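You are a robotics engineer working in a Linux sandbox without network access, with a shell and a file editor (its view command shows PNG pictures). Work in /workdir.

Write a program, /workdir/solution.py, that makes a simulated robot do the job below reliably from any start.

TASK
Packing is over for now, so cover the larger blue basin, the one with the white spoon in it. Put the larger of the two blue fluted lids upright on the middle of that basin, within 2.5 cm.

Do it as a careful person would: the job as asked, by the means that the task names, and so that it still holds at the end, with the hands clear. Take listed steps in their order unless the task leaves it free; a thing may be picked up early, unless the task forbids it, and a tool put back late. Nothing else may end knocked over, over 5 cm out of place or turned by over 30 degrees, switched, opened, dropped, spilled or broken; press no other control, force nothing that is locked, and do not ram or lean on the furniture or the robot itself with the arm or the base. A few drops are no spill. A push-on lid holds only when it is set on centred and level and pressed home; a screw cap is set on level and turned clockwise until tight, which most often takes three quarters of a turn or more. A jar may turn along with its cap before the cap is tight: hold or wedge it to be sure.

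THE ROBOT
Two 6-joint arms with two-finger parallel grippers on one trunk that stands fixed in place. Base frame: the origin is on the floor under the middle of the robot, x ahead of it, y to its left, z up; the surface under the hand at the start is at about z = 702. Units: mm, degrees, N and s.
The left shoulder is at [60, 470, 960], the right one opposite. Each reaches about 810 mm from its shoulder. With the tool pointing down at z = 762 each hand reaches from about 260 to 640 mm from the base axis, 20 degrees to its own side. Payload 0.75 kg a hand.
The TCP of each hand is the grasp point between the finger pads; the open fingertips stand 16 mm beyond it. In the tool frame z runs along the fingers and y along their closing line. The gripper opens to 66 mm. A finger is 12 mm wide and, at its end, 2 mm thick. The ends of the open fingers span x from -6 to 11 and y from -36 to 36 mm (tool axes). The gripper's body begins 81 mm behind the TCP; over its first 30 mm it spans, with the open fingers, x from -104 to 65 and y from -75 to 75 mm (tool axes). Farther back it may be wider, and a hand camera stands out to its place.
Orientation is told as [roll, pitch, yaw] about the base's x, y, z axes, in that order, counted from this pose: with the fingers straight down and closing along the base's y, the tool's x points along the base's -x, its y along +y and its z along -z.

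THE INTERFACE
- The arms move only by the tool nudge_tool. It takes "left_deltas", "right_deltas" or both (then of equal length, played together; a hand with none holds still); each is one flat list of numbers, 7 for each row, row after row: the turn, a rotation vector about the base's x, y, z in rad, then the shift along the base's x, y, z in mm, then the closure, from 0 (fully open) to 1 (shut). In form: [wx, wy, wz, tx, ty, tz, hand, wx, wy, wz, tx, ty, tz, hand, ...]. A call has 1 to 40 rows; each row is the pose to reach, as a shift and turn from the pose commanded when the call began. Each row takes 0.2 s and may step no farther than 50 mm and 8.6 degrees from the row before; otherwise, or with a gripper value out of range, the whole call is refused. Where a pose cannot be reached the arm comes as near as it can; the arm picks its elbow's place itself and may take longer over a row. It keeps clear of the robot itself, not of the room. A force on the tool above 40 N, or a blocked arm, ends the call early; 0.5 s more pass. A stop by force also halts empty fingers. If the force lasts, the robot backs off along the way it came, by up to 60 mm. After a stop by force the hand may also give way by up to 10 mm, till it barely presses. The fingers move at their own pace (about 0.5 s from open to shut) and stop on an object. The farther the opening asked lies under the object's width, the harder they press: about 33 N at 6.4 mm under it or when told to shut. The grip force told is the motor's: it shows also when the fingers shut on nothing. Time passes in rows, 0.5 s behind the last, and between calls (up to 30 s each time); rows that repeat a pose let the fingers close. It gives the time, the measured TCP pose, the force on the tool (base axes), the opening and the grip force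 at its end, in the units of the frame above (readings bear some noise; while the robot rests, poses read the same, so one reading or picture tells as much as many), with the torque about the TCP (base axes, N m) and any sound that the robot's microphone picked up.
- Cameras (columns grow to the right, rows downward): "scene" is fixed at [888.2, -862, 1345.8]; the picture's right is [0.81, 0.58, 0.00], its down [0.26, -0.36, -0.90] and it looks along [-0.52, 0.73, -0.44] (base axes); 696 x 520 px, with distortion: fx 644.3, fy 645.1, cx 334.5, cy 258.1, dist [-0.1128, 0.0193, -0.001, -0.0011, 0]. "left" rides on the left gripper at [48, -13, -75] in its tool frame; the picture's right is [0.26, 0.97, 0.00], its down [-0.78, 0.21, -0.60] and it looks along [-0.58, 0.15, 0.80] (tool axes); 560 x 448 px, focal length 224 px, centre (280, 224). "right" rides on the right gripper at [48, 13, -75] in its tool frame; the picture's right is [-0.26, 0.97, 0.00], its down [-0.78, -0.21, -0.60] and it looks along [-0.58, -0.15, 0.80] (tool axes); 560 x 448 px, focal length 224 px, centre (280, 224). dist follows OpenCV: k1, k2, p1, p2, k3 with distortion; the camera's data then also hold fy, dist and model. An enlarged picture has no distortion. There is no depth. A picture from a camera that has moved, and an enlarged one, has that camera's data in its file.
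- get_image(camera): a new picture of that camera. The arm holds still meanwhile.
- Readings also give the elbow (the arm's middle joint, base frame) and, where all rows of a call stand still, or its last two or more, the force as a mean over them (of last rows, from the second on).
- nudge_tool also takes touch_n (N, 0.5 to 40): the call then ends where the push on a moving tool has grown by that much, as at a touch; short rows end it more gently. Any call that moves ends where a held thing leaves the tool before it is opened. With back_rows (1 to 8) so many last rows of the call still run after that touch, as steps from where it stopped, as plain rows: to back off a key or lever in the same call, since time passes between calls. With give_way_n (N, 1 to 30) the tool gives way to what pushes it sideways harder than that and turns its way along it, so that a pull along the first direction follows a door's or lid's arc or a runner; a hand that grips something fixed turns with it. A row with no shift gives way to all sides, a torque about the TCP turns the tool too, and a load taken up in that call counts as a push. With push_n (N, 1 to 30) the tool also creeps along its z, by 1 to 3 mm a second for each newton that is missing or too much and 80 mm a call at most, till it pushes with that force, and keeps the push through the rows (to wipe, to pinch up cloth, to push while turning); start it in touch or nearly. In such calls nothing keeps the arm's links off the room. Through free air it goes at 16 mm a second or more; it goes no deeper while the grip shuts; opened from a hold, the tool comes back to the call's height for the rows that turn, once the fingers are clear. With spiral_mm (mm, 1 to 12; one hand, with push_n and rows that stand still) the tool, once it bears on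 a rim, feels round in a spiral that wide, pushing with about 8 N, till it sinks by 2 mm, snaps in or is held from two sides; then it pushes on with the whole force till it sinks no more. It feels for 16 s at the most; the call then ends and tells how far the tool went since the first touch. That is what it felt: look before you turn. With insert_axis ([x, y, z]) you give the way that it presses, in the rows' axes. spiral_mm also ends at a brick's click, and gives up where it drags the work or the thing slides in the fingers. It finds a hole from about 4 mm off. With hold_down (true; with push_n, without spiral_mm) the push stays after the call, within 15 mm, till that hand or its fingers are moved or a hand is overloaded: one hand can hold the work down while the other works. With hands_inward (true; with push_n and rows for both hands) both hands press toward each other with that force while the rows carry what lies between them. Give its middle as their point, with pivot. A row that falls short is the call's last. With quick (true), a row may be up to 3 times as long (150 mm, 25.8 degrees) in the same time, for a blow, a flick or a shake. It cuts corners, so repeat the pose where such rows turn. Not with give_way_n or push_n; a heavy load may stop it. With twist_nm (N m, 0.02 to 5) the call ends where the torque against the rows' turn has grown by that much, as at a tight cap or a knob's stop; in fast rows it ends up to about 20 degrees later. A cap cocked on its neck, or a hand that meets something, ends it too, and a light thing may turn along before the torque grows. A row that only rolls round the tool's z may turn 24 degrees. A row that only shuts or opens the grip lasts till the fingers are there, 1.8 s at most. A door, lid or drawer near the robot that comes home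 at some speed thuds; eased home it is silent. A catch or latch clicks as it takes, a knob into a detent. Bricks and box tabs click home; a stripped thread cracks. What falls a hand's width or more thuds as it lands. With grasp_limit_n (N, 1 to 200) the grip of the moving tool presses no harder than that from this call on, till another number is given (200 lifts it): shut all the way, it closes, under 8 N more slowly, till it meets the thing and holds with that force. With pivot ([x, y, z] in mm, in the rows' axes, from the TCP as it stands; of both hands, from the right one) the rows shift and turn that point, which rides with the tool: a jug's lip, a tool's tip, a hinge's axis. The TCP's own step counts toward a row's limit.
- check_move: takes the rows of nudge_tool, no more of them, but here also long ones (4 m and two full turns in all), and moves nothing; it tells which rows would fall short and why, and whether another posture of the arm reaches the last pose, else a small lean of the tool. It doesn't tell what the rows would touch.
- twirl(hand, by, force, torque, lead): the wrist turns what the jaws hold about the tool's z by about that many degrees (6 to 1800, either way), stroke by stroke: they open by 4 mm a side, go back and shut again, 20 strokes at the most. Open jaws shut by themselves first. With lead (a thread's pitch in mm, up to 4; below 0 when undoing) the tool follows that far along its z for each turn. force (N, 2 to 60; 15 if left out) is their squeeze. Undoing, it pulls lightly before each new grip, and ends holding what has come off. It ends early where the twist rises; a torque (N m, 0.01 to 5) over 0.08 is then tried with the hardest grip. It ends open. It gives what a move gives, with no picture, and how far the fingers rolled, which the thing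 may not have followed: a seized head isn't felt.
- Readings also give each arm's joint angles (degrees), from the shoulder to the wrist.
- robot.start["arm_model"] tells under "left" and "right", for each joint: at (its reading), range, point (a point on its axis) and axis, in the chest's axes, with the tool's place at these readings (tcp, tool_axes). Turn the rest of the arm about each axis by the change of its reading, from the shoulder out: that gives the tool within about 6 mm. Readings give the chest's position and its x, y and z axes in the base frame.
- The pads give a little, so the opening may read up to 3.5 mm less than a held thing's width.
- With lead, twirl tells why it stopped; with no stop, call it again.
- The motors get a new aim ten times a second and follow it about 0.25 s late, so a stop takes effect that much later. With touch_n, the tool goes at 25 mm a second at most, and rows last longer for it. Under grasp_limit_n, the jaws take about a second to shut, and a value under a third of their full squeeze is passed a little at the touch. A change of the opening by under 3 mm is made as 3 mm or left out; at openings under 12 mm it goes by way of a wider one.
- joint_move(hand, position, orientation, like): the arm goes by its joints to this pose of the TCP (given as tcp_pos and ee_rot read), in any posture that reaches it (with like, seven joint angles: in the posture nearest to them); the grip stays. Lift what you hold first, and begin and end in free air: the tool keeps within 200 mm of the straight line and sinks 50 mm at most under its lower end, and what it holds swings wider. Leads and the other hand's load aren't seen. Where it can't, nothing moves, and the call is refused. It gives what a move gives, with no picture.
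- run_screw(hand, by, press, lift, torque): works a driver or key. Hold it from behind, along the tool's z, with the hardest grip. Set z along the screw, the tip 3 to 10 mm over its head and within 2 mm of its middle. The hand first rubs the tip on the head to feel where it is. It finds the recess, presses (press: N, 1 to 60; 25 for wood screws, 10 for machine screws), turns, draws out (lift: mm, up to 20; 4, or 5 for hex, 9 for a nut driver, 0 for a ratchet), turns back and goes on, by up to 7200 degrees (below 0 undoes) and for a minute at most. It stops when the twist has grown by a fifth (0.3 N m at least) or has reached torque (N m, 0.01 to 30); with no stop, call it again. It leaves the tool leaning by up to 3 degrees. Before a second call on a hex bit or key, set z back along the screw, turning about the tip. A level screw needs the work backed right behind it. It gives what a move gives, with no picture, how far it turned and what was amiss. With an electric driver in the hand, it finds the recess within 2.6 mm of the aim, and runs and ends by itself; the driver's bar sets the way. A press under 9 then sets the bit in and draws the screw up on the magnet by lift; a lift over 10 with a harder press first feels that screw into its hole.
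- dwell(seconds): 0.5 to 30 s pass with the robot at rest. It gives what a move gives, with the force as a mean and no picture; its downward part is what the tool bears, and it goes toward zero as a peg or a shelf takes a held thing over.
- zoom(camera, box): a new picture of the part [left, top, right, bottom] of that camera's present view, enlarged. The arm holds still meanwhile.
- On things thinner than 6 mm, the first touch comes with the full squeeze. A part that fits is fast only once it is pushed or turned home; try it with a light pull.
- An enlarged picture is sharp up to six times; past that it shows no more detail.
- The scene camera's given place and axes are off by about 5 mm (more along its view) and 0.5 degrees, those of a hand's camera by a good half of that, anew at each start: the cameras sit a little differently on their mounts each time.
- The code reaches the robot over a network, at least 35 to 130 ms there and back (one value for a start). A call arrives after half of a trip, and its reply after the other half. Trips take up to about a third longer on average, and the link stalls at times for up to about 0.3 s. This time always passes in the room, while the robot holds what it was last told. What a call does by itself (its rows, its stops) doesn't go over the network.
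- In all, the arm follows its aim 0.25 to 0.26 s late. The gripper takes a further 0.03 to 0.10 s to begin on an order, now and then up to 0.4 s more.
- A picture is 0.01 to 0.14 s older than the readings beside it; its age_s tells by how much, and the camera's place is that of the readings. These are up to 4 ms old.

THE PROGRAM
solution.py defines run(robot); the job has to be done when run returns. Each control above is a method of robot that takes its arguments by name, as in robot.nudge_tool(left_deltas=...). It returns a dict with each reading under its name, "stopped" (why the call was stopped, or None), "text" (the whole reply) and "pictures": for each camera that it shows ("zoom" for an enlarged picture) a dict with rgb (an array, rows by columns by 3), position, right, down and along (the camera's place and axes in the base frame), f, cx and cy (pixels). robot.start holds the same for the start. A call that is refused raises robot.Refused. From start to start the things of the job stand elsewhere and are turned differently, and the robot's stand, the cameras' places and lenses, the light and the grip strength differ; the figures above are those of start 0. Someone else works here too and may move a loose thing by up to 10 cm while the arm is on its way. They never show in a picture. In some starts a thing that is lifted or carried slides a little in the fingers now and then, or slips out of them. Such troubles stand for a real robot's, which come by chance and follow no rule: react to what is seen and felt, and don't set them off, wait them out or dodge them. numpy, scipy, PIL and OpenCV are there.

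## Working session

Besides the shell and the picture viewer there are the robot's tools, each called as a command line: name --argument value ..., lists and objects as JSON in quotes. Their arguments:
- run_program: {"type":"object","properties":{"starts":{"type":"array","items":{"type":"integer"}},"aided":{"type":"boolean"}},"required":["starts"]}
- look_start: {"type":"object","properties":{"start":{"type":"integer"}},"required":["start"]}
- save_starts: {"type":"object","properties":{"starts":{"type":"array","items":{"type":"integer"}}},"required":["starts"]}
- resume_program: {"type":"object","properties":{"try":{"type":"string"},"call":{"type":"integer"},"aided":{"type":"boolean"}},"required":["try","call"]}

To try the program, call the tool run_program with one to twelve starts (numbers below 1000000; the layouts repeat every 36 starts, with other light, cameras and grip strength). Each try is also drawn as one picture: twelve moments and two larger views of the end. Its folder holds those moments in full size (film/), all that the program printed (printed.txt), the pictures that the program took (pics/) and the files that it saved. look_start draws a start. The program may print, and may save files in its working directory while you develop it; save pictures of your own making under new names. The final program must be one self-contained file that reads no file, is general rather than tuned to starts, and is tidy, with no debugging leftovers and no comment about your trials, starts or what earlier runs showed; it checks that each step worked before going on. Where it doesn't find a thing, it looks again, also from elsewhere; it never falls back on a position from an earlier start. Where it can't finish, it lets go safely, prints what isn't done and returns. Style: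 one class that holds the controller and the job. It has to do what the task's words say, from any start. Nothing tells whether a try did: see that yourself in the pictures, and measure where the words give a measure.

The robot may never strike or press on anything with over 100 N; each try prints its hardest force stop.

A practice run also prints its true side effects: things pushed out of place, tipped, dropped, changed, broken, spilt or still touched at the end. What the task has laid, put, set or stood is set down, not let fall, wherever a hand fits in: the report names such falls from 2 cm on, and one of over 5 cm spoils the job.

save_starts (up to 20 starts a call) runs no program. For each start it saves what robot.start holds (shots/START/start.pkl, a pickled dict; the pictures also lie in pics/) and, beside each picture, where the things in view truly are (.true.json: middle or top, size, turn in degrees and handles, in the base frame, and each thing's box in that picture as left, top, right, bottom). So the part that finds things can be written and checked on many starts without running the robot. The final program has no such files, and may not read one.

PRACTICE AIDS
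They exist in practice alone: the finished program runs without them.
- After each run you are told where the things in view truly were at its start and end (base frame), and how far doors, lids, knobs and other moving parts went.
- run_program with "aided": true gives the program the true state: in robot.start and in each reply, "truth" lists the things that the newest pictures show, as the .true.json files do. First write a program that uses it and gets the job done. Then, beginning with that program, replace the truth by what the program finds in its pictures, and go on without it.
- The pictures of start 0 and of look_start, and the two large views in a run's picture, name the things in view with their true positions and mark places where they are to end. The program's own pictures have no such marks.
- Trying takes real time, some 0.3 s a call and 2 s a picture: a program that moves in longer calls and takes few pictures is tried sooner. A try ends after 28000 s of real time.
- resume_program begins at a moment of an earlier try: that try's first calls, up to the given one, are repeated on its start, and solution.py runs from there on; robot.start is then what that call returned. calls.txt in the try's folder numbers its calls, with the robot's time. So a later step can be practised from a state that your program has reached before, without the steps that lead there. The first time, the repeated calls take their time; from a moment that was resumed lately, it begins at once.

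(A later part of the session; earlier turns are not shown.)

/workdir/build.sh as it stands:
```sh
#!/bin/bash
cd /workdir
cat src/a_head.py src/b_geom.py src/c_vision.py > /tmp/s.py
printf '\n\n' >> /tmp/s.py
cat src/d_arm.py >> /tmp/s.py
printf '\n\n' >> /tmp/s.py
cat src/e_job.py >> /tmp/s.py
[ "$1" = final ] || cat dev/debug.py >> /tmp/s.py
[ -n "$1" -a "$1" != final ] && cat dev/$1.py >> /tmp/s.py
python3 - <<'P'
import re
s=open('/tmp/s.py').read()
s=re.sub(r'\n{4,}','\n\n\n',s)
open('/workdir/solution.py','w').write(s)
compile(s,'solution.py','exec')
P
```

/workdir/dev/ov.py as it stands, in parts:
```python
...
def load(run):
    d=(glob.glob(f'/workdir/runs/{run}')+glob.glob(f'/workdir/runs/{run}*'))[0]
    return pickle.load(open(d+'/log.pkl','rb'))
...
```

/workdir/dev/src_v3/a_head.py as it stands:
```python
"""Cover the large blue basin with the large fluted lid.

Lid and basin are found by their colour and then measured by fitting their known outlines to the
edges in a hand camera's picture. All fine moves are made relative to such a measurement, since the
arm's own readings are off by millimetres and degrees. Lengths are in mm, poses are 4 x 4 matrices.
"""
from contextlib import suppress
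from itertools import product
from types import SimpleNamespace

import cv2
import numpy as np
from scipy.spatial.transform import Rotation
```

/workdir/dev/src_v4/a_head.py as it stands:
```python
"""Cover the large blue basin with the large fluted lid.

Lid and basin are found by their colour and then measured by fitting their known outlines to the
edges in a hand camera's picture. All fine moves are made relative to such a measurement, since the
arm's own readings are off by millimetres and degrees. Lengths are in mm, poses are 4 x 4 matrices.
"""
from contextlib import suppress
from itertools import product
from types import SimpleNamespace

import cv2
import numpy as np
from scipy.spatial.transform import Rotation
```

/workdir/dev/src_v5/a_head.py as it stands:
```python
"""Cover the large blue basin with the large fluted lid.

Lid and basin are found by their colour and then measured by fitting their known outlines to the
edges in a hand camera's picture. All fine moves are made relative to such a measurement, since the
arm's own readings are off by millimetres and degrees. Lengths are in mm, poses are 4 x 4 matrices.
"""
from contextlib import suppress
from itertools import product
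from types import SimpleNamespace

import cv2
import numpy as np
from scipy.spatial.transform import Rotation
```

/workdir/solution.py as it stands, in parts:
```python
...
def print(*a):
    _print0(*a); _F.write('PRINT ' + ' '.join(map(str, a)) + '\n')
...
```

run_program --starts '[981007,972019,900013,981034,981025]' --aided true

```text
start 981007: the program ran to its end; ended at 160 s after 82 calls; force stops 0; side effects: none; picture: runs/026_start981007/film.png
truly, at the start (base frame, mm): large fluted lid middle [424.0, 198.0, 726.0], turned -90.0 degrees; large serving basin middle [440.0, -18.0, 743.0], turned -90.0 degrees; icing crumb middle [385.0, -13.0, 707.0], turned -92.0 degrees; serving spoon middle [413.0, -27.0, 747.0], turned 39.0 degrees; broken biscuit middle [388.0, 14.0, 709.0], turned -92.0 degrees; ring biscuit middle [516.0, -24.0, 711.0], turned -92.0 degrees; ring biscuit middle [517.0, 15.0, 712.0], turned -92.0 degrees; crumpled film bag middle [683.0, 267.0, 710.0], its own corners [[642.0, 213.0, 710.0], [711.0, 206.0, 711.0], [723.0, 316.0, 709.0], [653.0, 323.0, 709.0]], 100% lying open
truly, at the end (base frame, mm): large fluted lid middle [439.0, -21.0, 807.0], turned -90.0 degrees; large serving basin middle [440.0, -18.0, 743.0], turned -90.0 degrees; taped biscuit carton middle [756.0, -39.0, 822.0], turned -88.0 degrees
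Starting afresh, since the lid is no longer where it was.
Done: the large lid lies on the middle of the large basin.

start 972019: the program ran to its end; ended at 171 s after 102 calls; force stops 0; side effects: none; picture: runs/026_start972019/film.png
truly, at the start (base frame, mm): large fluted lid middle [347.0, 277.0, 726.0], turned -90.0 degrees; large serving basin middle [390.0, -137.0, 743.0], turned -90.0 degrees; serving spoon middle [363.0, -146.0, 747.0], turned 39.0 degrees; broken biscuit middle [338.0, -105.0, 709.0], turned -92.0 degrees; icing crumb middle [326.0, -87.0, 708.0], turned -92.0 degrees; icing crumb middle [320.0, -108.0, 707.0], turned -92.0 degrees; icing crumb middle [342.0, -87.0, 708.0], turned -93.0 degrees; icing crumb middle [335.0, -132.0, 707.0], turned -92.0 degrees; crumpled film bag middle [633.0, 317.0, 710.0], its own corners [[592.0, 263.0, 710.0], [661.0, 256.0, 711.0], [673.0, 366.0, 709.0], [603.0, 373.0, 709.0]], 100% lying open; ring biscuit middle [467.0, -104.0, 712.0], turned -92.0 degrees; ring biscuit middle [466.0, -143.0, 711.0], turned -92.0 degrees; rubber scrap middle [735.0, 517.0, 709.0], turned -90.0 degrees; taped biscuit carton middle [706.0, 11.0, 822.0], turned -88.0 degrees; four-ring packet middle [553.0, 677.0, 714.0], turned -97.0 degrees
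truly, at the end (base frame, mm): large fluted lid middle [387.0, -138.0, 807.0], turned -90.0 degrees; large serving basin middle [390.0, -137.0, 743.0], turned -90.0 degrees; serving spoon middle [364.0, -145.0, 747.0], turned 39.0 degrees; taped biscuit carton middle [706.0, 11.0, 822.0], turned -88.0 degrees; four-ring packet middle [553.0, 677.0, 714.0], turned -97.0 degrees
Done: the large lid lies on the middle of the large basin.

start 900013: the program ran to its end; ended at 254 s after 138 calls; force stops 0; side effects: none; picture: runs/026_start900013/film.png
truly, at the start (base frame, mm): large fluted lid middle [373.0, 171.0, 726.0], turned -90.0 degrees; large serving basin middle [408.0, -120.0, 743.0], turned -90.0 degrees; serving spoon middle [381.0, -129.0, 747.0], turned 39.0 degrees; broken biscuit middle [356.0, -88.0, 709.0], turned -92.0 degrees; icing crumb middle [353.0, -115.0, 707.0], turned -92.0 degrees; icing crumb middle [360.0, -70.0, 708.0], turned -93.0 degrees; ring biscuit middle [484.0, -126.0, 711.0], turned -92.0 degrees; icing crumb middle [338.0, -91.0, 707.0], turned -92.0 degrees; ring biscuit middle [485.0, -87.0, 712.0], turned -92.0 degrees; icing crumb middle [344.0, -70.0, 708.0], turned -92.0 degrees; icing crumb middle [339.0, -81.0, 707.0], turned -92.0 degrees; taped biscuit carton middle [756.0, -39.0, 822.0], turned -88.0 degrees; crumpled film bag middle [683.0, 267.0, 710.0], its own corners [[642.0, 213.0, 710.0], [711.0, 206.0, 711.0], [723.0, 316.0, 709.0], [653.0, 323.0, 709.0]], 100% lying open
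truly, at the end (base frame, mm): large fluted lid middle [404.0, -119.0, 807.0], turned -89.0 degrees; large serving basin middle [408.0, -120.0, 743.0], turned -90.0 degrees; serving spoon middle [382.0, -128.0, 747.0], turned 39.0 degrees; taped biscuit carton middle [756.0, -39.0, 822.0], turned -88.0 degrees
Starting afresh, since the right arm was stopped: stopped in row 8 (right hand): the held thing left the tool; the commanded pose is now the measured one.
Done: the large lid lies on the middle of the large basin.

start 981034: the program ran to its end; ended at 100 s after 58 calls; force stops 0; side effects: none; picture: runs/026_start981034/film.png
truly, at the start (base frame, mm): large fluted lid middle [355.0, 68.0, 726.0], turned -90.0 degrees; large serving basin middle [390.0, -189.0, 743.0], turned -90.0 degrees; serving spoon middle [363.0, -198.0, 747.0], turned 39.0 degrees; ring biscuit middle [466.0, -195.0, 711.0], turned -92.0 degrees; ring biscuit middle [467.0, -156.0, 712.0], turned -92.0 degrees; icing crumb middle [373.0, -233.0, 706.0], turned -92.0 degrees; taped biscuit carton middle [706.0, -39.0, 822.0], turned -88.0 degrees; crumpled film bag middle [633.0, 267.0, 710.0], its own corners [[592.0, 213.0, 710.0], [661.0, 206.0, 711.0], [673.0, 316.0, 709.0], [603.0, 323.0, 709.0]], 100% lying open
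truly, at the end (base frame, mm): large fluted lid middle [388.0, -190.0, 807.0], turned -89.0 degrees; large serving basin middle [390.0, -189.0, 743.0], turned -90.0 degrees; serving spoon middle [364.0, -197.0, 747.0], turned 39.0 degrees; taped biscuit carton middle [706.0, -39.0, 822.0], turned -88.0 degrees; four-ring packet middle [553.0, 627.0, 714.0], turned -97.0 degrees
Done: the large lid lies on the middle of the large basin.

start 981025: the program ran to its end; ended at 98 s after 52 calls; force stops 0; side effects: none; picture: runs/026_start981025/film.png
truly, at the start (base frame, mm): large fluted lid middle [294.0, 330.0, 726.0], turned -90.0 degrees; large serving basin middle [340.0, 30.0, 743.0], turned -90.0 degrees; serving spoon middle [313.0, 21.0, 747.0], turned 39.0 degrees; broken biscuit middle [288.0, 62.0, 709.0], turned -92.0 degrees; icing crumb middle [285.0, 35.0, 707.0], turned -92.0 degrees; icing crumb middle [270.0, 59.0, 707.0], turned -92.0 degrees; icing crumb middle [271.0, 69.0, 707.0], turned -92.0 degrees; icing crumb middle [276.0, 80.0, 708.0], turned -92.0 degrees; icing crumb middle [292.0, 80.0, 708.0], turned -93.0 degrees; ring biscuit middle [417.0, 63.0, 712.0], turned -92.0 degrees; ring biscuit middle [416.0, 24.0, 711.0], turned -92.0 degrees; four-ring packet middle [503.0, 627.0, 714.0], turned -97.0 degrees; crumpled film bag middle [583.0, 268.0, 710.0], its own corners [[542.0, 213.0, 710.0], [611.0, 206.0, 711.0], [623.0, 316.0, 709.0], [553.0, 323.0, 709.0]], 100% lying open; full carrier bag middle [447.0, 725.0, 731.0], turned -102.0 degrees; rubber scrap middle [685.0, 467.0, 709.0], turned -90.0 degrees; taped biscuit carton middle [656.0, -39.0, 822.0], turned -88.0 degrees
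truly, at the end (base frame, mm): large fluted lid middle [341.0, 36.0, 810.0], turned -89.0 degrees; large serving basin middle [340.0, 30.0, 743.0], turned -90.0 degrees; serving spoon middle [313.0, 21.0, 747.0], turned 39.0 degrees; icing crumb middle [285.0, 35.0, 707.0], turned -92.0 degrees; taped biscuit carton middle [656.0, -39.0, 822.0], turned -88.0 degrees; crumpled film bag middle [583.0, 268.0, 710.0], its own corners [[542.0, 213.0, 710.0], [611.0, 206.0, 711.0], [623.0, 316.0, 709.0], [553.0, 323.0, 709.0]], 100% lying open
Done: the large lid lies on the middle of the large basin.
```

```bash
cd /workdir; python3 dev/t35.py 26 6; ./build.sh final; cp solution.py dev/final_v6.py; rm -rf dev/src_v6; cp -r src dev/src_v6; grep -c -E '_LOG|truth|open\(|pickle' solution.py; md5sum solution.py
```

```text
table 2 foot at touch [-6.4 -6.  -4.6 -3.1 -2.7]
basin 5 foot at touch [-1.8 -1.3  0.2  0.5  0.5]
Counter({'yes': 5})
026_start900013 yes 2:6 0:7 (807.0, 2)
026_start972019 yes 2:6 0:6 (807.0, 2)
026_start981007 yes 4:5 2:6 2:7 0:8 (807.0, 3)
026_start981025 yes 1:5 -2:4 (810.0, 0)
026_start981034 yes 1:7 -0:7 (807.0, 2)
0
fcb27dfeb0e15b8737aada2b426102ea  solution.py
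```

run_program --starts '[990001,990004,990007,990010,990013,990016,990019,990022,990025,990028,990031,990034]'

```text
start 990001: the program ran to its end; ended at 225 s after 119 calls; force stops 0; side effects: none; picture: runs/027_start990001/film.png
truly, at the start (base frame, mm): large fluted lid middle [320.0, 70.0, 726.0], turned -90.0 degrees; large serving basin middle [390.0, -157.0, 743.0], turned -90.0 degrees; serving spoon middle [363.0, -166.0, 747.0], turned 39.0 degrees; icing crumb middle [335.0, -152.0, 707.0], turned -92.0 degrees; broken biscuit middle [338.0, -125.0, 709.0], turned -92.0 degrees; ring biscuit middle [466.0, -163.0, 711.0], turned -92.0 degrees; icing crumb middle [320.0, -128.0, 707.0], turned -92.0 degrees; icing crumb middle [321.0, -118.0, 707.0], turned -92.0 degrees; icing crumb middle [342.0, -107.0, 708.0], turned -93.0 degrees; icing crumb middle [326.0, -107.0, 708.0], turned -92.0 degrees; ring biscuit middle [467.0, -124.0, 712.0], turned -92.0 degrees; taped biscuit carton middle [706.0, 11.0, 822.0], turned -88.0 degrees
truly, at the end (base frame, mm): large fluted lid middle [394.0, -157.0, 810.0], turned -91.0 degrees; large serving basin middle [390.0, -157.0, 743.0], turned -90.0 degrees; serving spoon middle [363.0, -166.0, 747.0], turned 39.0 degrees; taped biscuit carton middle [706.0, 11.0, 822.0], turned -88.0 degrees
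Starting afresh, since the lid is no longer where it was.
Done: the large lid lies on the middle of the large basin.

start 990004: the program ran to its end; ended at 176 s after 102 calls; force stops 0; side effects: none; picture: runs/027_start990004/film.png
truly, at the start (base frame, mm): large fluted lid middle [369.0, 165.0, 726.0], turned -90.0 degrees; large serving basin middle [440.0, -153.0, 743.0], turned -90.0 degrees; serving spoon middle [413.0, -162.0, 747.0], turned 39.0 degrees; icing crumb middle [385.0, -148.0, 707.0], turned -92.0 degrees; broken biscuit middle [388.0, -121.0, 709.0], turned -92.0 degrees; icing crumb middle [370.0, -124.0, 707.0], turned -92.0 degrees; icing crumb middle [392.0, -103.0, 708.0], turned -93.0 degrees; icing crumb middle [371.0, -114.0, 707.0], turned -92.0 degrees; icing crumb middle [376.0, -103.0, 708.0], turned -92.0 degrees; ring biscuit middle [516.0, -159.0, 711.0], turned -92.0 degrees; ring biscuit middle [517.0, -120.0, 712.0], turned -92.0 degrees; taped biscuit carton middle [756.0, 11.0, 822.0], turned -88.0 degrees
truly, at the end (base frame, mm): large fluted lid middle [440.0, -153.0, 807.0], turned -90.0 degrees; large serving basin middle [440.0, -153.0, 743.0], turned -90.0 degrees; serving spoon middle [414.0, -162.0, 747.0], turned 39.0 degrees; taped biscuit carton middle [756.0, 11.0, 822.0], turned -88.0 degrees
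Done: the large lid lies on the middle of the large basin.

start 990007: the program ran to its end; ended at 157 s after 78 calls; force stops 0; side effects: none; picture: runs/027_start990007/film.png
truly, at the start (base frame, mm): large fluted lid middle [424.0, 198.0, 726.0], turned -90.0 degrees; large serving basin middle [440.0, -18.0, 743.0], turned -90.0 degrees; serving spoon middle [413.0, -27.0, 747.0], turned 39.0 degrees; icing crumb middle [385.0, -13.0, 707.0], turned -92.0 degrees; broken biscuit middle [388.0, 14.0, 709.0], turned -92.0 degrees; ring biscuit middle [516.0, -24.0, 711.0], turned -92.0 degrees; ring biscuit middle [517.0, 15.0, 712.0], turned -92.0 degrees; crumpled film bag middle [683.0, 267.0, 710.0], its own corners [[642.0, 213.0, 710.0], [711.0, 206.0, 711.0], [723.0, 316.0, 709.0], [653.0, 323.0, 709.0]], 100% lying open
truly, at the end (base frame, mm): large fluted lid middle [446.0, -17.0, 809.0], turned -90.0 degrees; large serving basin middle [440.0, -18.0, 743.0], turned -90.0 degrees; serving spoon middle [413.0, -26.0, 747.0], turned 38.0 degrees; taped biscuit carton middle [756.0, -39.0, 822.0], turned -88.0 degrees
Starting afresh, since the lid is no longer where it was.
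Done: the large lid lies on the middle of the large basin.

start 990010: the program ran to its end; ended at 169 s after 95 calls; force stops 0; side effects: none; picture: runs/027_start990010/film.png
truly, at the start (base frame, mm): large fluted lid middle [320.0, 140.0, 726.0], turned -90.0 degrees; large serving basin middle [390.0, -142.0, 743.0], turned -90.0 degrees; serving spoon middle [363.0, -151.0, 747.0], turned 39.0 degrees; icing crumb middle [335.0, -137.0, 707.0], turned -92.0 degrees; broken biscuit middle [338.0, -110.0, 709.0], turned -92.0 degrees; ring biscuit middle [466.0, -148.0, 711.0], turned -92.0 degrees; icing crumb middle [320.0, -113.0, 707.0], turned -92.0 degrees; icing crumb middle [321.0, -103.0, 707.0], turned -92.0 degrees; icing crumb middle [342.0, -92.0, 708.0], turned -93.0 degrees; icing crumb middle [326.0, -92.0, 708.0], turned -92.0 degrees; ring biscuit middle [467.0, -109.0, 712.0], turned -92.0 degrees; taped biscuit carton middle [706.0, 11.0, 822.0], turned -88.0 degrees
truly, at the end (base frame, mm): large fluted lid middle [384.0, -142.0, 807.0], turned -90.0 degrees; large serving basin middle [390.0, -142.0, 743.0], turned -90.0 degrees; serving spoon middle [364.0, -150.0, 747.0], turned 39.0 degrees; taped biscuit carton middle [706.0, 11.0, 822.0], turned -88.0 degrees
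Done: the large lid lies on the middle of the large basin.

start 990013: the program ran to its end; ended at 166 s after 100 calls; force stops 0; side effects: none; picture: runs/027_start990013/film.png
truly, at the start (base frame, mm): large fluted lid middle [373.0, 171.0, 726.0], turned -90.0 degrees; large serving basin middle [408.0, -120.0, 743.0], turned -90.0 degrees; serving spoon middle [381.0, -129.0, 747.0], turned 39.0 degrees; broken biscuit middle [356.0, -88.0, 709.0], turned -92.0 degrees; icing crumb middle [353.0, -115.0, 707.0], turned -92.0 degrees; icing crumb middle [344.0, -70.0, 708.0], turned -92.0 degrees; icing crumb middle [360.0, -70.0, 708.0], turned -93.0 degrees; ring biscuit middle [484.0, -126.0, 711.0], turned -92.0 degrees; ring biscuit middle [485.0, -87.0, 712.0], turned -92.0 degrees; crumpled film bag middle [683.0, 267.0, 710.0], its own corners [[642.0, 213.0, 710.0], [711.0, 206.0, 711.0], [723.0, 316.0, 709.0], [653.0, 323.0, 709.0]], 100% lying open
truly, at the end (base frame, mm): large fluted lid middle [409.0, -121.0, 807.0], turned -91.0 degrees; large serving basin middle [408.0, -120.0, 743.0], turned -90.0 degrees; serving spoon middle [382.0, -128.0, 747.0], turned 39.0 degrees; taped biscuit carton middle [756.0, -39.0, 822.0], turned -88.0 degrees
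Done: the large lid lies on the middle of the large basin.

start 990016: the program ran to its end; ended at 101 s after 54 calls; force stops 0; side effects: none; picture: runs/027_start990016/film.png
truly, at the start (base frame, mm): large fluted lid middle [434.0, 368.0, 726.0], turned -90.0 degrees; large serving basin middle [440.0, -5.0, 743.0], turned -90.0 degrees; icing crumb middle [385.0, 0.0, 707.0], turned -92.0 degrees; broken biscuit middle [388.0, 27.0, 709.0], turned -92.0 degrees; icing crumb middle [376.0, 45.0, 708.0], turned -92.0 degrees; serving spoon middle [413.0, -14.0, 747.0], turned 39.0 degrees; icing crumb middle [392.0, 45.0, 708.0], turned -93.0 degrees; ring biscuit middle [516.0, -11.0, 711.0], turned -92.0 degrees; ring biscuit middle [517.0, 28.0, 712.0], turned -92.0 degrees
truly, at the end (base frame, mm): large fluted lid middle [446.0, -4.0, 810.0], turned -89.0 degrees; large serving basin middle [440.0, -5.0, 743.0], turned -90.0 degrees; serving spoon middle [413.0, -14.0, 747.0], turned 39.0 degrees; taped biscuit carton middle [756.0, -39.0, 822.0], turned -88.0 degrees
Done: the large lid lies on the middle of the large basin.

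start 990019: the program ran to its end; ended at 170 s after 99 calls; force stops 0; side effects: none; picture: runs/027_start990019/film.png
truly, at the start (base frame, mm): large fluted lid middle [347.0, 277.0, 726.0], turned -90.0 degrees; large serving basin middle [390.0, -137.0, 743.0], turned -90.0 degrees; serving spoon middle [363.0, -146.0, 747.0], turned 39.0 degrees; broken biscuit middle [338.0, -105.0, 709.0], turned -92.0 degrees; icing crumb middle [342.0, -87.0, 708.0], turned -93.0 degrees; icing crumb middle [326.0, -87.0, 708.0], turned -92.0 degrees; icing crumb middle [335.0, -132.0, 707.0], turned -92.0 degrees; crumpled film bag middle [633.0, 318.0, 710.0], its own corners [[592.0, 263.0, 710.0], [661.0, 256.0, 711.0], [673.0, 366.0, 709.0], [603.0, 373.0, 709.0]], 100% lying open; ring biscuit middle [467.0, -104.0, 712.0], turned -92.0 degrees; ring biscuit middle [466.0, -143.0, 711.0], turned -92.0 degrees; taped biscuit carton middle [706.0, 11.0, 822.0], turned -88.0 degrees; rubber scrap middle [734.0, 517.0, 709.0], turned -90.0 degrees; four-ring packet middle [553.0, 677.0, 714.0], turned -97.0 degrees
truly, at the end (base frame, mm): large fluted lid middle [387.0, -138.0, 807.0], turned -90.0 degrees; large serving basin middle [390.0, -137.0, 743.0], turned -90.0 degrees; serving spoon middle [364.0, -145.0, 747.0], turned 39.0 degrees; taped biscuit carton middle [706.0, 11.0, 822.0], turned -88.0 degrees; four-ring packet middle [553.0, 677.0, 714.0], turned -97.0 degrees
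Done: the large lid lies on the middle of the large basin.

start 990022: the program ran to its end; ended at 154 s after 80 calls; force stops 0; side effects: none; picture: runs/027_start990022/film.png
truly, at the start (base frame, mm): large fluted lid middle [308.0, 42.0, 726.0], turned -90.0 degrees; large serving basin middle [340.0, -159.0, 743.0], turned -90.0 degrees; ring biscuit middle [416.0, -165.0, 711.0], turned -92.0 degrees; serving spoon middle [313.0, -168.0, 747.0], turned 39.0 degrees; ring biscuit middle [417.0, -126.0, 712.0], turned -92.0 degrees; taped biscuit carton middle [656.0, -39.0, 822.0], turned -88.0 degrees; crumpled film bag middle [583.0, 268.0, 710.0], its own corners [[542.0, 213.0, 710.0], [611.0, 206.0, 711.0], [623.0, 316.0, 709.0], [553.0, 323.0, 709.0]], 100% lying open
truly, at the end (base frame, mm): large fluted lid middle [339.0, -161.0, 807.0], turned -91.0 degrees; large serving basin middle [340.0, -159.0, 743.0], turned -90.0 degrees; serving spoon middle [314.0, -167.0, 747.0], turned 39.0 degrees; taped biscuit carton middle [656.0, -39.0, 822.0], turned -88.0 degrees; four-ring packet middle [503.0, 627.0, 714.0], turned -97.0 degrees; full carrier bag middle [447.0, 725.0, 731.0], turned -102.0 degrees; crumpled film bag middle [583.0, 268.0, 710.0], its own corners [[542.0, 213.0, 710.0], [611.0, 206.0, 711.0], [623.0, 316.0, 709.0], [553.0, 323.0, 709.0]], 100% lying open
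Starting afresh, since the lid is no longer where it was.
Done: the large lid lies on the middle of the large basin.

start 990025: the program ran to its end; ended at 150 s after 73 calls; force stops 0; side effects: none; picture: runs/027_start990025/film.png
truly, at the start (base frame, mm): large fluted lid middle [294.0, 330.0, 726.0], turned -90.0 degrees; large serving basin middle [340.0, 30.0, 743.0], turned -90.0 degrees; serving spoon middle [313.0, 21.0, 747.0], turned 39.0 degrees; broken biscuit middle [288.0, 62.0, 709.0], turned -92.0 degrees; icing crumb middle [285.0, 35.0, 707.0], turned -92.0 degrees; icing crumb middle [270.0, 59.0, 707.0], turned -92.0 degrees; icing crumb middle [271.0, 69.0, 707.0], turned -92.0 degrees; icing crumb middle [276.0, 80.0, 708.0], turned -92.0 degrees; icing crumb middle [292.0, 80.0, 708.0], turned -93.0 degrees; ring biscuit middle [416.0, 24.0, 711.0], turned -92.0 degrees; ring biscuit middle [417.0, 63.0, 712.0], turned -92.0 degrees; taped biscuit carton middle [656.0, -39.0, 822.0], turned -88.0 degrees; four-ring packet middle [503.0, 627.0, 714.0], turned -97.0 degrees; full carrier bag middle [447.0, 725.0, 731.0], turned -102.0 degrees
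truly, at the end (base frame, mm): large fluted lid middle [345.0, 36.0, 809.0], turned -91.0 degrees; large serving basin middle [340.0, 30.0, 743.0], turned -90.0 degrees; serving spoon middle [313.0, 21.0, 747.0], turned 39.0 degrees; taped biscuit carton middle [656.0, -39.0, 822.0], turned -88.0 degrees; crumpled film bag middle [583.0, 268.0, 710.0], its own corners [[542.0, 213.0, 710.0], [611.0, 206.0, 711.0], [623.0, 316.0, 709.0], [553.0, 323.0, 709.0]], 100% lying open
Starting afresh, since the lid is no longer where it was.
Done: the large lid lies on the middle of the large basin.

start 990028: the program ran to its end; ended at 507 s after 262 calls; force stops 0; side effects: none; picture: runs/027_start990028/film.png
truly, at the start (base frame, mm): large fluted lid middle [453.0, 306.0, 726.0], turned -90.0 degrees; large serving basin middle [426.0, -120.0, 743.0], turned -90.0 degrees; serving spoon middle [399.0, -129.0, 747.0], turned 39.0 degrees; broken biscuit middle [374.0, -88.0, 709.0], turned -92.0 degrees; icing crumb middle [371.0, -115.0, 707.0], turned -92.0 degrees; icing crumb middle [378.0, -70.0, 708.0], turned -93.0 degrees; icing crumb middle [356.0, -91.0, 707.0], turned -92.0 degrees; icing crumb middle [362.0, -70.0, 708.0], turned -92.0 degrees; icing crumb middle [357.0, -81.0, 707.0], turned -92.0 degrees; ring biscuit middle [502.0, -126.0, 711.0], turned -92.0 degrees; ring biscuit middle [503.0, -87.0, 712.0], turned -92.0 degrees; crumpled film bag middle [733.0, 267.0, 710.0], its own corners [[692.0, 213.0, 710.0], [761.0, 206.0, 711.0], [773.0, 316.0, 709.0], [703.0, 323.0, 709.0]], 100% lying open; four-ring packet middle [653.0, 627.0, 714.0], turned -97.0 degrees; taped biscuit carton middle [806.0, -39.0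, 822.0], turned -88.0 degrees
truly, at the end (base frame, mm): large fluted lid middle [425.0, -121.0, 807.0], turned -90.0 degrees; large serving basin middle [426.0, -121.0, 743.0], turned -90.0 degrees; serving spoon middle [400.0, -128.0, 747.0], turned 39.0 degrees; taped biscuit carton middle [806.0, -39.0, 822.0], turned -88.0 degrees
Starting afresh, since the right arm was stopped: stopped in row 12 (right hand): the held thing left the tool; the commanded pose is now the measured one.
Starting afresh, since the left arm was stopped: stopped in row 6 (left hand): the held thing left the tool; the commanded pose is now the measured one.
Done: the large lid lies on the middle of the large basin.

start 990031: the program ran to its end; ended at 140 s after 73 calls; force stops 0; side effects: none; picture: runs/027_start990031/film.png
truly, at the start (base frame, mm): large fluted lid middle [364.0, -67.0, 726.0], turned -90.0 degrees; large serving basin middle [390.0, -293.0, 743.0], turned -90.0 degrees; serving spoon middle [363.0, -302.0, 747.0], turned 39.0 degrees; icing crumb middle [335.0, -288.0, 707.0], turned -92.0 degrees; broken biscuit middle [338.0, -261.0, 709.0], turned -92.0 degrees; icing crumb middle [326.0, -243.0, 708.0], turned -92.0 degrees; icing crumb middle [342.0, -243.0, 708.0], turned -93.0 degrees; ring biscuit middle [466.0, -299.0, 711.0], turned -92.0 degrees; ring biscuit middle [467.0, -260.0, 712.0], turned -92.0 degrees
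truly, at the end (base frame, mm): large fluted lid middle [388.0, -293.0, 807.0], turned -88.0 degrees; large serving basin middle [390.0, -293.0, 743.0], turned -90.0 degrees; serving spoon middle [364.0, -302.0, 747.0], turned 39.0 degrees; four-ring packet middle [553.0, 627.0, 714.0], turned -97.0 degrees; taped biscuit carton middle [706.0, -39.0, 822.0], turned -88.0 degrees
Starting afresh, since the lid is no longer where it was.
Done: the large lid lies on the middle of the large basin.

start 990034: the program ran to its end; ended at 102 s after 59 calls; force stops 0; side effects: none; picture: runs/027_start990034/film.png
truly, at the start (base frame, mm): large fluted lid middle [355.0, 68.0, 726.0], turned -90.0 degrees; large serving basin middle [390.0, -189.0, 743.0], turned -90.0 degrees; serving spoon middle [363.0, -198.0, 747.0], turned 39.0 degrees; ring biscuit middle [466.0, -195.0, 711.0], turned -92.0 degrees; icing crumb middle [373.0, -233.0, 706.0], turned -92.0 degrees; ring biscuit middle [467.0, -156.0, 712.0], turned -92.0 degrees; icing crumb middle [335.0, -184.0, 707.0], turned -92.0 degrees; broken biscuit middle [338.0, -157.0, 709.0], turned -92.0 degrees; icing crumb middle [342.0, -139.0, 708.0], turned -93.0 degrees; icing crumb middle [321.0, -150.0, 707.0], turned -92.0 degrees; icing crumb middle [326.0, -139.0, 708.0], turned -92.0 degrees; taped biscuit carton middle [706.0, -39.0, 822.0], turned -88.0 degrees
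truly, at the end (base frame, mm): large fluted lid middle [388.0, -192.0, 807.0], turned -90.0 degrees; large serving basin middle [390.0, -189.0, 743.0], turned -90.0 degrees; serving spoon middle [364.0, -198.0, 747.0], turned 39.0 degrees; taped biscuit carton middle [706.0, -39.0, 822.0], turned -88.0 degrees; four-ring packet middle [553.0, 627.0, 714.0], turned -97.0 degrees
Done: the large lid lies on the middle of the large basin.
```

run_program --starts '[990002,990005,990008,990011,990014,990017,990020,990023,990026,990029,990032,990035]'

```text
start 990002: the program ran to its end; ended at 329 s after 177 calls; force stops 0; side effects: none; picture: runs/028_start990002/film.png
truly, at the start (base frame, mm): large fluted lid middle [315.0, 283.0, 726.0], turned -90.0 degrees; large serving basin middle [337.0, -120.0, 743.0], turned -90.0 degrees; serving spoon middle [310.0, -129.0, 747.0], turned 39.0 degrees; icing crumb middle [273.0, -70.0, 708.0], turned -92.0 degrees; icing crumb middle [289.0, -70.0, 708.0], turned -93.0 degrees; broken biscuit middle [285.0, -88.0, 709.0], turned -92.0 degrees; icing crumb middle [282.0, -115.0, 707.0], turned -92.0 degrees; crumpled film bag middle [633.0, 267.0, 710.0], its own corners [[592.0, 213.0, 710.0], [661.0, 206.0, 711.0], [673.0, 316.0, 709.0], [603.0, 323.0, 709.0]], 100% lying open; ring biscuit middle [414.0, -87.0, 712.0], turned -92.0 degrees; ring biscuit middle [413.0, -126.0, 711.0], turned -92.0 degrees
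truly, at the end (base frame, mm): large fluted lid middle [332.0, -126.0, 809.0], turned -89.0 degrees; large serving basin middle [337.0, -120.0, 743.0], turned -90.0 degrees; serving spoon middle [310.0, -129.0, 747.0], turned 39.0 degrees; broken biscuit middle [285.0, -88.0, 709.0], turned -92.0 degrees; ring biscuit middle [414.0, -87.0, 712.0], turned -92.0 degrees; taped biscuit carton middle [706.0, -39.0, 822.0], turned -88.0 degrees; four-ring packet middle [553.0, 627.0, 714.0], turned -97.0 degrees
Starting afresh, since the right arm was stopped: stopped in row 8 (right hand): the held thing left the tool; the commanded pose is now the measured one.
Starting afresh, since the right arm was stopped: stopped in row 4 (right hand): the held thing left the tool; the commanded pose is now the measured one.
Done: the large lid lies on the middle of the large basin.

start 990005: the program ran to its end; ended at 234 s after 142 calls; force stops 0; side effects: none; picture: runs/028_start990005/film.png
truly, at the start (base frame, mm): large fluted lid middle [306.0, 196.0, 726.0], turned -90.0 degrees; large serving basin middle [390.0, -163.0, 743.0], turned -90.0 degrees; serving spoon middle [363.0, -172.0, 747.0], turned 39.0 degrees; icing crumb middle [326.0, -113.0, 708.0], turned -92.0 degrees; broken biscuit middle [338.0, -131.0, 709.0], turned -92.0 degrees; icing crumb middle [342.0, -113.0, 708.0], turned -93.0 degrees; icing crumb middle [335.0, -158.0, 707.0], turned -92.0 degrees; ring biscuit middle [467.0, -130.0, 712.0], turned -92.0 degrees; ring biscuit middle [466.0, -169.0, 711.0], turned -92.0 degrees; crumpled film bag middle [633.0, 318.0, 710.0], its own corners [[592.0, 263.0, 710.0], [661.0, 256.0, 711.0], [673.0, 366.0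, 709.0], [603.0, 373.0, 709.0]], 100% lying open; taped biscuit carton middle [706.0, 11.0, 822.0], turned -88.0 degrees
truly, at the end (base frame, mm): large fluted lid middle [390.0, -159.0, 809.0], turned -95.0 degrees; large serving basin middle [390.0, -163.0, 743.0], turned -90.0 degrees; serving spoon middle [363.0, -172.0, 747.0], turned 39.0 degrees; taped biscuit carton middle [706.0, 11.0, 822.0], turned -88.0 degrees
Starting afresh, since the left arm was stopped: stopped in row 5 (left hand): the held thing left the tool; the commanded pose is now the measured one.
Done: the large lid lies on the middle of the large basin.

start 990008: the program ran to its end; ended at 98 s after 56 calls; force stops 0; side effects: none; picture: runs/028_start990008/film.png
truly, at the start (base frame, mm): large fluted lid middle [344.0, 390.0, 726.0], turned -90.0 degrees; large serving basin middle [390.0, 54.0, 743.0], turned -90.0 degrees; serving spoon middle [363.0, 45.0, 747.0], turned 39.0 degrees; icing crumb middle [320.0, 83.0, 707.0], turned -92.0 degrees; icing crumb middle [335.0, 59.0, 707.0], turned -92.0 degrees; broken biscuit middle [338.0, 86.0, 709.0], turned -92.0 degrees; icing crumb middle [326.0, 104.0, 708.0], turned -92.0 degrees; icing crumb middle [342.0, 104.0, 708.0], turned -93.0 degrees; ring biscuit middle [466.0, 48.0, 711.0], turned -92.0 degrees; ring biscuit middle [467.0, 87.0, 712.0], turned -92.0 degrees; crumpled film bag middle [633.0, 267.0, 710.0], its own corners [[592.0, 213.0, 710.0], [661.0, 206.0, 711.0], [673.0, 316.0, 709.0], [603.0, 323.0, 709.0]], 100% lying open; taped biscuit carton middle [706.0, -39.0, 822.0], turned -88.0 degrees
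truly, at the end (base frame, mm): large fluted lid middle [390.0, 55.0, 807.0], turned -90.0 degrees; large serving basin middle [390.0, 54.0, 743.0], turned -90.0 degrees; serving spoon middle [364.0, 46.0, 747.0], turned 39.0 degrees; taped biscuit carton middle [706.0, -39.0, 822.0], turned -88.0 degrees; crumpled film bag middle [633.0, 267.0, 710.0], its own corners [[592.0, 213.0, 710.0], [661.0, 206.0, 711.0], [673.0, 316.0, 709.0], [603.0, 323.0, 709.0]], 100% lying open
Done: the large lid lies on the middle of the large basin.

start 990011: the program ran to its end; ended at 95 s after 55 calls; force stops 0; side effects: none; picture: runs/028_start990011/film.png
truly, at the start (base frame, mm): large fluted lid middle [305.0, -81.0, 726.0], turned -90.0 degrees; large serving basin middle [390.0, -321.0, 743.0], turned -90.0 degrees; serving spoon middle [363.0, -330.0, 747.0], turned 39.0 degrees; icing crumb middle [335.0, -316.0, 707.0], turned -92.0 degrees; broken biscuit middle [338.0, -289.0, 709.0], turned -92.0 degrees; icing crumb middle [320.0, -292.0, 707.0], turned -92.0 degrees; ring biscuit middle [466.0, -327.0, 711.0], turned -92.0 degrees; icing crumb middle [321.0, -282.0, 707.0], turned -92.0 degrees; icing crumb middle [342.0, -271.0, 708.0], turned -93.0 degrees; icing crumb middle [326.0, -271.0, 708.0], turned -92.0 degrees; ring biscuit middle [467.0, -288.0, 712.0], turned -92.0 degrees
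truly, at the end (base frame, mm): large fluted lid middle [387.0, -321.0, 807.0], turned -89.0 degrees; large serving basin middle [390.0, -321.0, 743.0], turned -90.0 degrees; serving spoon middle [364.0, -330.0, 747.0], turned 39.0 degrees; four-ring packet middle [553.0, 577.0, 714.0], turned -97.0 degrees; full carrier bag middle [497.0, 675.0, 731.0], turned -102.0 degrees; taped biscuit carton middle [706.0, -89.0, 822.0], turned -88.0 degrees
Done: the large lid lies on the middle of the large basin.

start 990014: the program ran to its end; ended at 139 s after 74 calls; force stops 0; side effects: none; picture: runs/028_start990014/film.png
truly, at the start (base frame, mm): large fluted lid middle [363.0, 284.0, 726.0], turned -90.0 degrees; large serving basin middle [390.0, 79.0, 743.0], turned -90.0 degrees; serving spoon middle [363.0, 70.0, 747.0], turned 39.0 degrees; icing crumb middle [335.0, 84.0, 707.0], turned -92.0 degrees; icing crumb middle [320.0, 108.0, 707.0], turned -92.0 degrees; broken biscuit middle [338.0, 111.0, 709.0], turned -92.0 degrees; icing crumb middle [321.0, 118.0, 707.0], turned -92.0 degrees; icing crumb middle [326.0, 129.0, 708.0], turned -92.0 degrees; icing crumb middle [342.0, 129.0, 708.0], turned -93.0 degrees; ring biscuit middle [466.0, 73.0, 711.0], turned -92.0 degrees; ring biscuit middle [467.0, 112.0, 712.0], turned -92.0 degrees; crumpled film bag middle [633.0, 267.0, 710.0], its own corners [[592.0, 213.0, 710.0], [661.0, 206.0, 711.0], [673.0, 316.0, 709.0], [603.0, 323.0, 709.0]], 100% lying open; taped biscuit carton middle [706.0, -39.0, 822.0], turned -88.0 degrees
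truly, at the end (base frame, mm): large fluted lid middle [389.0, 78.0, 807.0], turned -90.0 degrees; large serving basin middle [390.0, 79.0, 743.0], turned -90.0 degrees; serving spoon middle [364.0, 70.0, 747.0], turned 39.0 degrees; taped biscuit carton middle [706.0, -39.0, 822.0], turned -88.0 degrees; crumpled film bag middle [633.0, 267.0, 710.0], its own corners [[592.0, 213.0, 710.0], [661.0, 206.0, 711.0], [673.0, 316.0, 709.0], [603.0, 323.0, 709.0]], 100% lying open
Starting afresh, since the lid is no longer where it was.
Done: the large lid lies on the middle of the large basin.

start 990017: the program ran to its end; ended at 91 s after 54 calls; force stops 0; side effects: none; picture: runs/028_start990017/film.png
truly, at the start (base frame, mm): large fluted lid middle [364.0, 285.0, 726.0], turned -90.0 degrees; large serving basin middle [390.0, 19.0, 743.0], turned -90.0 degrees; serving spoon middle [363.0, 10.0, 747.0], turned 39.0 degrees; icing crumb middle [335.0, 24.0, 707.0], turned -92.0 degrees; icing crumb middle [320.0, 48.0, 707.0], turned -92.0 degrees; broken biscuit middle [338.0, 51.0, 709.0], turned -92.0 degrees; icing crumb middle [321.0, 58.0, 707.0], turned -92.0 degrees; icing crumb middle [326.0, 69.0, 708.0], turned -92.0 degrees; icing crumb middle [342.0, 69.0, 708.0], turned -93.0 degrees; ring biscuit middle [466.0, 13.0, 711.0], turned -92.0 degrees; ring biscuit middle [467.0, 52.0, 712.0], turned -92.0 degrees; crumpled film bag middle [633.0, 268.0, 710.0], its own corners [[592.0, 213.0, 710.0], [661.0, 206.0, 711.0], [673.0, 316.0, 709.0], [603.0, 323.0, 709.0]], 100% lying open; four-ring packet middle [553.0, 627.0, 714.0], turned -97.0 degrees; rubber scrap middle [734.0, 467.0, 709.0], turned -90.0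 degrees; full carrier bag middle [497.0, 725.0, 731.0], turned -102.0 degrees; taped biscuit carton middle [706.0, -39.0, 822.0], turned -88.0 degrees
truly, at the end (base frame, mm): large fluted lid middle [396.0, 25.0, 809.0], turned -91.0 degrees; large serving basin middle [390.0, 19.0, 743.0], turned -90.0 degrees; serving spoon middle [363.0, 10.0, 747.0], turned 39.0 degrees; broken biscuit middle [338.0, 51.0, 709.0], turned -92.0 degrees; ring biscuit middle [467.0, 52.0, 712.0], turned -92.0 degrees; taped biscuit carton middle [706.0, -39.0, 822.0], turned -88.0 degrees; crumpled film bag middle [633.0, 268.0, 710.0], its own corners [[592.0, 213.0, 710.0], [661.0, 206.0, 711.0], [673.0, 316.0, 709.0], [603.0, 323.0, 709.0]], 100% lying open
Done: the large lid lies on the middle of the large basin.

start 990020: the program ran to its end; ended at 95 s after 60 calls; force stops 0; side effects: none; picture: runs/028_start990020/film.png
truly, at the start (base frame, mm): large fluted lid middle [427.0, -81.0, 726.0], turned -90.0 degrees; large serving basin middle [440.0, -305.0, 743.0], turned -90.0 degrees; serving spoon middle [413.0, -314.0, 747.0], turned 39.0 degrees; icing crumb middle [385.0, -300.0, 707.0], turned -92.0 degrees; broken biscuit middle [388.0, -273.0, 709.0], turned -92.0 degrees; icing crumb middle [376.0, -255.0, 708.0], turned -92.0 degrees; ring biscuit middle [516.0, -311.0, 711.0], turned -92.0 degrees; ring biscuit middle [517.0, -272.0, 712.0], turned -92.0 degrees
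truly, at the end (base frame, mm): large fluted lid middle [441.0, -306.0, 807.0], turned -91.0 degrees; large serving basin middle [440.0, -305.0, 743.0], turned -90.0 degrees; serving spoon middle [414.0, -313.0, 747.0], turned 39.0 degrees
Done: the large lid lies on the middle of the large basin.

start 990023: the program ran to its end; ended at 232 s after 127 calls; force stops 0; side effects: none; picture: runs/028_start990023/film.png
truly, at the start (base frame, mm): large fluted lid middle [389.0, 73.0, 726.0], turned -90.0 degrees; large serving basin middle [440.0, -179.0, 743.0], turned -90.0 degrees; serving spoon middle [413.0, -188.0, 747.0], turned 39.0 degrees; icing crumb middle [385.0, -174.0, 707.0], turned -92.0 degrees; broken biscuit middle [388.0, -147.0, 709.0], turned -92.0 degrees; icing crumb middle [376.0, -129.0, 708.0], turned -92.0 degrees; icing crumb middle [392.0, -129.0, 708.0], turned -93.0 degrees; ring biscuit middle [516.0, -185.0, 711.0], turned -92.0 degrees; ring biscuit middle [517.0, -146.0, 712.0], turned -92.0 degrees; taped biscuit carton middle [756.0, 11.0, 822.0], turned -88.0 degrees; crumpled film bag middle [683.0, 317.0, 710.0], its own corners [[642.0, 263.0, 710.0], [711.0, 256.0, 711.0], [723.0, 366.0, 709.0], [653.0, 373.0, 709.0]], 100% lying open
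truly, at the end (base frame, mm): large fluted lid middle [438.0, -181.0, 807.0], turned -92.0 degrees; large serving basin middle [440.0, -179.0, 743.0], turned -90.0 degrees; serving spoon middle [414.0, -187.0, 747.0], turned 39.0 degrees; taped biscuit carton middle [756.0, 11.0, 822.0], turned -88.0 degrees
Starting afresh, since the lid is no longer where it was.
Done: the large lid lies on the middle of the large basin.

start 990026: the program ran to its end; ended at 191 s after 105 calls; force stops 0; side effects: none; picture: runs/028_start990026/film.png
truly, at the start (base frame, mm): large fluted lid middle [370.0, 234.0, 726.0], turned -90.0 degrees; large serving basin middle [440.0, -89.0, 743.0], turned -90.0 degrees; icing crumb middle [376.0, -39.0, 708.0], turned -92.0 degrees; broken biscuit middle [388.0, -57.0, 709.0], turned -92.0 degrees; serving spoon middle [413.0, -98.0, 747.0], turned 39.0 degrees; icing crumb middle [385.0, -84.0, 707.0], turned -92.0 degrees; ring biscuit middle [517.0, -56.0, 712.0], turned -92.0 degrees; ring biscuit middle [516.0, -95.0, 711.0], turned -92.0 degrees; crumpled film bag middle [683.0, 267.0, 710.0], its own corners [[642.0, 213.0, 710.0], [711.0, 206.0, 711.0], [723.0, 316.0, 709.0], [653.0, 323.0, 709.0]], 100% lying open
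truly, at the end (base frame, mm): large fluted lid middle [441.0, -91.0, 807.0], turned -90.0 degrees; large serving basin middle [440.0, -89.0, 743.0], turned -90.0 degrees; serving spoon middle [414.0, -98.0, 747.0], turned 39.0 degrees; taped biscuit carton middle [756.0, -39.0, 822.0], turned -88.0 degrees
Done: the large lid lies on the middle of the large basin.

start 990029: the program ran to its end; ended at 102 s after 51 calls; force stops 0; side effects: large fluted lid was let fall 4 cm into its place; picture: runs/028_start990029/film.png
truly, at the start (base frame, mm): large fluted lid middle [366.0, 276.0, 726.0], turned -90.0 degrees; large serving basin middle [390.0, -59.0, 743.0], turned -90.0 degrees; serving spoon middle [363.0, -68.0, 747.0], turned 39.0 degrees; broken biscuit middle [338.0, -27.0, 709.0], turned -92.0 degrees; icing crumb middle [335.0, -54.0, 707.0], turned -92.0 degrees; icing crumb middle [320.0, -30.0, 707.0], turned -92.0 degrees; icing crumb middle [342.0, -9.0, 708.0], turned -93.0 degrees; icing crumb middle [326.0, -9.0, 708.0], turned -92.0 degrees; ring biscuit middle [466.0, -65.0, 711.0], turned -92.0 degrees; ring biscuit middle [467.0, -26.0, 712.0], turned -92.0 degrees; crumpled film bag middle [633.0, 267.0, 710.0], its own corners [[592.0, 213.0, 710.0], [661.0, 206.0, 711.0], [673.0, 316.0, 709.0], [603.0, 323.0, 709.0]], 100% lying open; taped biscuit carton middle [706.0, -39.0, 822.0], turned -88.0 degrees
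truly, at the end (base frame, mm): large fluted lid middle [390.0, -56.0, 809.0], turned -94.0 degrees; large serving basin middle [390.0, -59.0, 743.0], turned -90.0 degrees; taped biscuit carton middle [706.0, -39.0, 822.0], turned -88.0 degrees; four-ring packet middle [553.0, 627.0, 714.0], turned -97.0 degrees
Starting afresh, since the left arm was stopped: stopped in row 4 (left hand): the held thing left the tool; the commanded pose is now the measured one.
Done: the large lid lies on the middle of the large basin.

start 990032: the program ran to its end; ended at 144 s after 75 calls; force stops 0; side effects: none; picture: runs/028_start990032/film.png
truly, at the start (base frame, mm): large fluted lid middle [366.0, -43.0, 726.0], turned -90.0 degrees; large serving basin middle [440.0, -265.0, 743.0], turned -90.0 degrees; serving spoon middle [413.0, -274.0, 747.0], turned 39.0 degrees; icing crumb middle [385.0, -260.0, 707.0], turned -92.0 degrees; ring biscuit middle [516.0, -271.0, 711.0], turned -92.0 degrees; broken biscuit middle [388.0, -233.0, 709.0], turned -92.0 degrees; icing crumb middle [370.0, -236.0, 707.0], turned -92.0 degrees; icing crumb middle [371.0, -226.0, 707.0], turned -92.0 degrees; icing crumb middle [392.0, -215.0, 708.0], turned -93.0 degrees; icing crumb middle [376.0, -215.0, 708.0], turned -92.0 degrees; ring biscuit middle [517.0, -232.0, 712.0], turned -92.0 degrees; taped biscuit carton middle [756.0, 11.0, 822.0], turned -88.0 degrees
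truly, at the end (base frame, mm): large fluted lid middle [438.0, -267.0, 807.0], turned -90.0 degrees; large serving basin middle [440.0, -265.0, 743.0], turned -90.0 degrees; serving spoon middle [414.0, -273.0, 747.0], turned 39.0 degrees
Starting afresh, since the lid is no longer where it was.
Done: the large lid lies on the middle of the large basin.

start 990035: the program ran to its end; ended at 176 s after 104 calls; force stops 0; side effects: none; picture: runs/028_start990035/film.png
truly, at the start (base frame, mm): large fluted lid middle [390.0, 229.0, 726.0], turned -90.0 degrees; large serving basin middle [440.0, -177.0, 743.0], turned -90.0 degrees; icing crumb middle [376.0, -127.0, 708.0], turned -92.0 degrees; serving spoon middle [413.0, -186.0, 747.0], turned 39.0 degrees; icing crumb middle [392.0, -127.0, 708.0], turned -93.0 degrees; broken biscuit middle [388.0, -145.0, 709.0], turned -92.0 degrees; icing crumb middle [385.0, -172.0, 707.0], turned -92.0 degrees; ring biscuit middle [517.0, -144.0, 712.0], turned -92.0 degrees; ring biscuit middle [516.0, -183.0, 711.0], turned -92.0 degrees; crumpled film bag middle [683.0, 317.0, 710.0], its own corners [[642.0, 263.0, 710.0], [711.0, 256.0, 711.0], [723.0, 366.0, 709.0], [653.0, 373.0, 709.0]], 100% lying open; taped biscuit carton middle [756.0, 11.0, 822.0], turned -88.0 degrees
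truly, at the end (base frame, mm): large fluted lid middle [437.0, -176.0, 807.0], turned -89.0 degrees; large serving basin middle [440.0, -177.0, 743.0], turned -90.0 degrees; serving spoon middle [413.0, -186.0, 747.0], turned 39.0 degrees; taped biscuit carton middle [756.0, 11.0, 822.0], turned -88.0 degrees
Done: the large lid lies on the middle of the large basin.
```

```bash
cd /workdir; python3 - <<'P'
import glob,re,numpy as np
E=[]
for f in sorted(glob.glob('runs/*/trace.txt')):
    if int(f.split('/')[1][:3])<9: continue
    for l in open(f):
        m=re.search(r'glide (\w+) to \[([^\]]*)\] way \[([^\]]*)\] err \[([^\]]*)\] \[([^\]]*)\] F .* op (\S+)',l)
        if not m or 'stopped' in l: continue
        to,way,err,rot=(np.array(m[i].split(),float) for i in (2,3,4,5))
        if 19<float(m[6])<29 and to[2]>855 and np.hypot(*way[:2])>120: E.append((-err[2],np.hypot(*rot[:2])))
E=np.array(E); print(len(E),'arrives above its goal by',np.percentile(E[:,0],[0,5,25,50,75,95,100]).round(1),'tilt',np.percentile(E[:,1],[50,95,100]).round(1))
P
grep -n 'CARRY_GAP' solution.py; python3 - <<'P'
import json,glob
d='/workdir/runs/028_start990029/'
fs=sorted(glob.glob(d+'pics/*.json'))[3:]
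calls=[l.split() for l in open(d+'calls.txt') if 'get_image' in l]
for f,c in zip(fs,calls):
    if int(c[0])>28: print(c[0],c[1],f.split('/')[-1],json.load(open(f))['position'])
P
```

```text
62 arrives above its goal by [-17.  -14.   -6.2   5.6   9.5  14.   14.5] tilt [0.9 1.7 3. ]
672:CARRY_GAP = 38.0
922:        height = self.basin[2, 3] + RIM_Z * crosses + CARRY_GAP
1105:            for gap in (CARRY_GAP, 14):
1109:                    self.carry(hand, raised(before, RIM_Z + CARRY_GAP))
34 62.6 042_left.json [321.3, 336.8, 807.4]
36 64.6 044_left.json [320.5, 337.8, 819.7]
38 68.2 047_left.json [320.8, 336.6, 927.0]
41 78.2 051_left.json [343.0, 2.4, 926.9]
50 101.2 063_right.json [337.3, -154.9, 1067.0]
51 101.5 064_right.json [337.4, -154.9, 1067.1]
```

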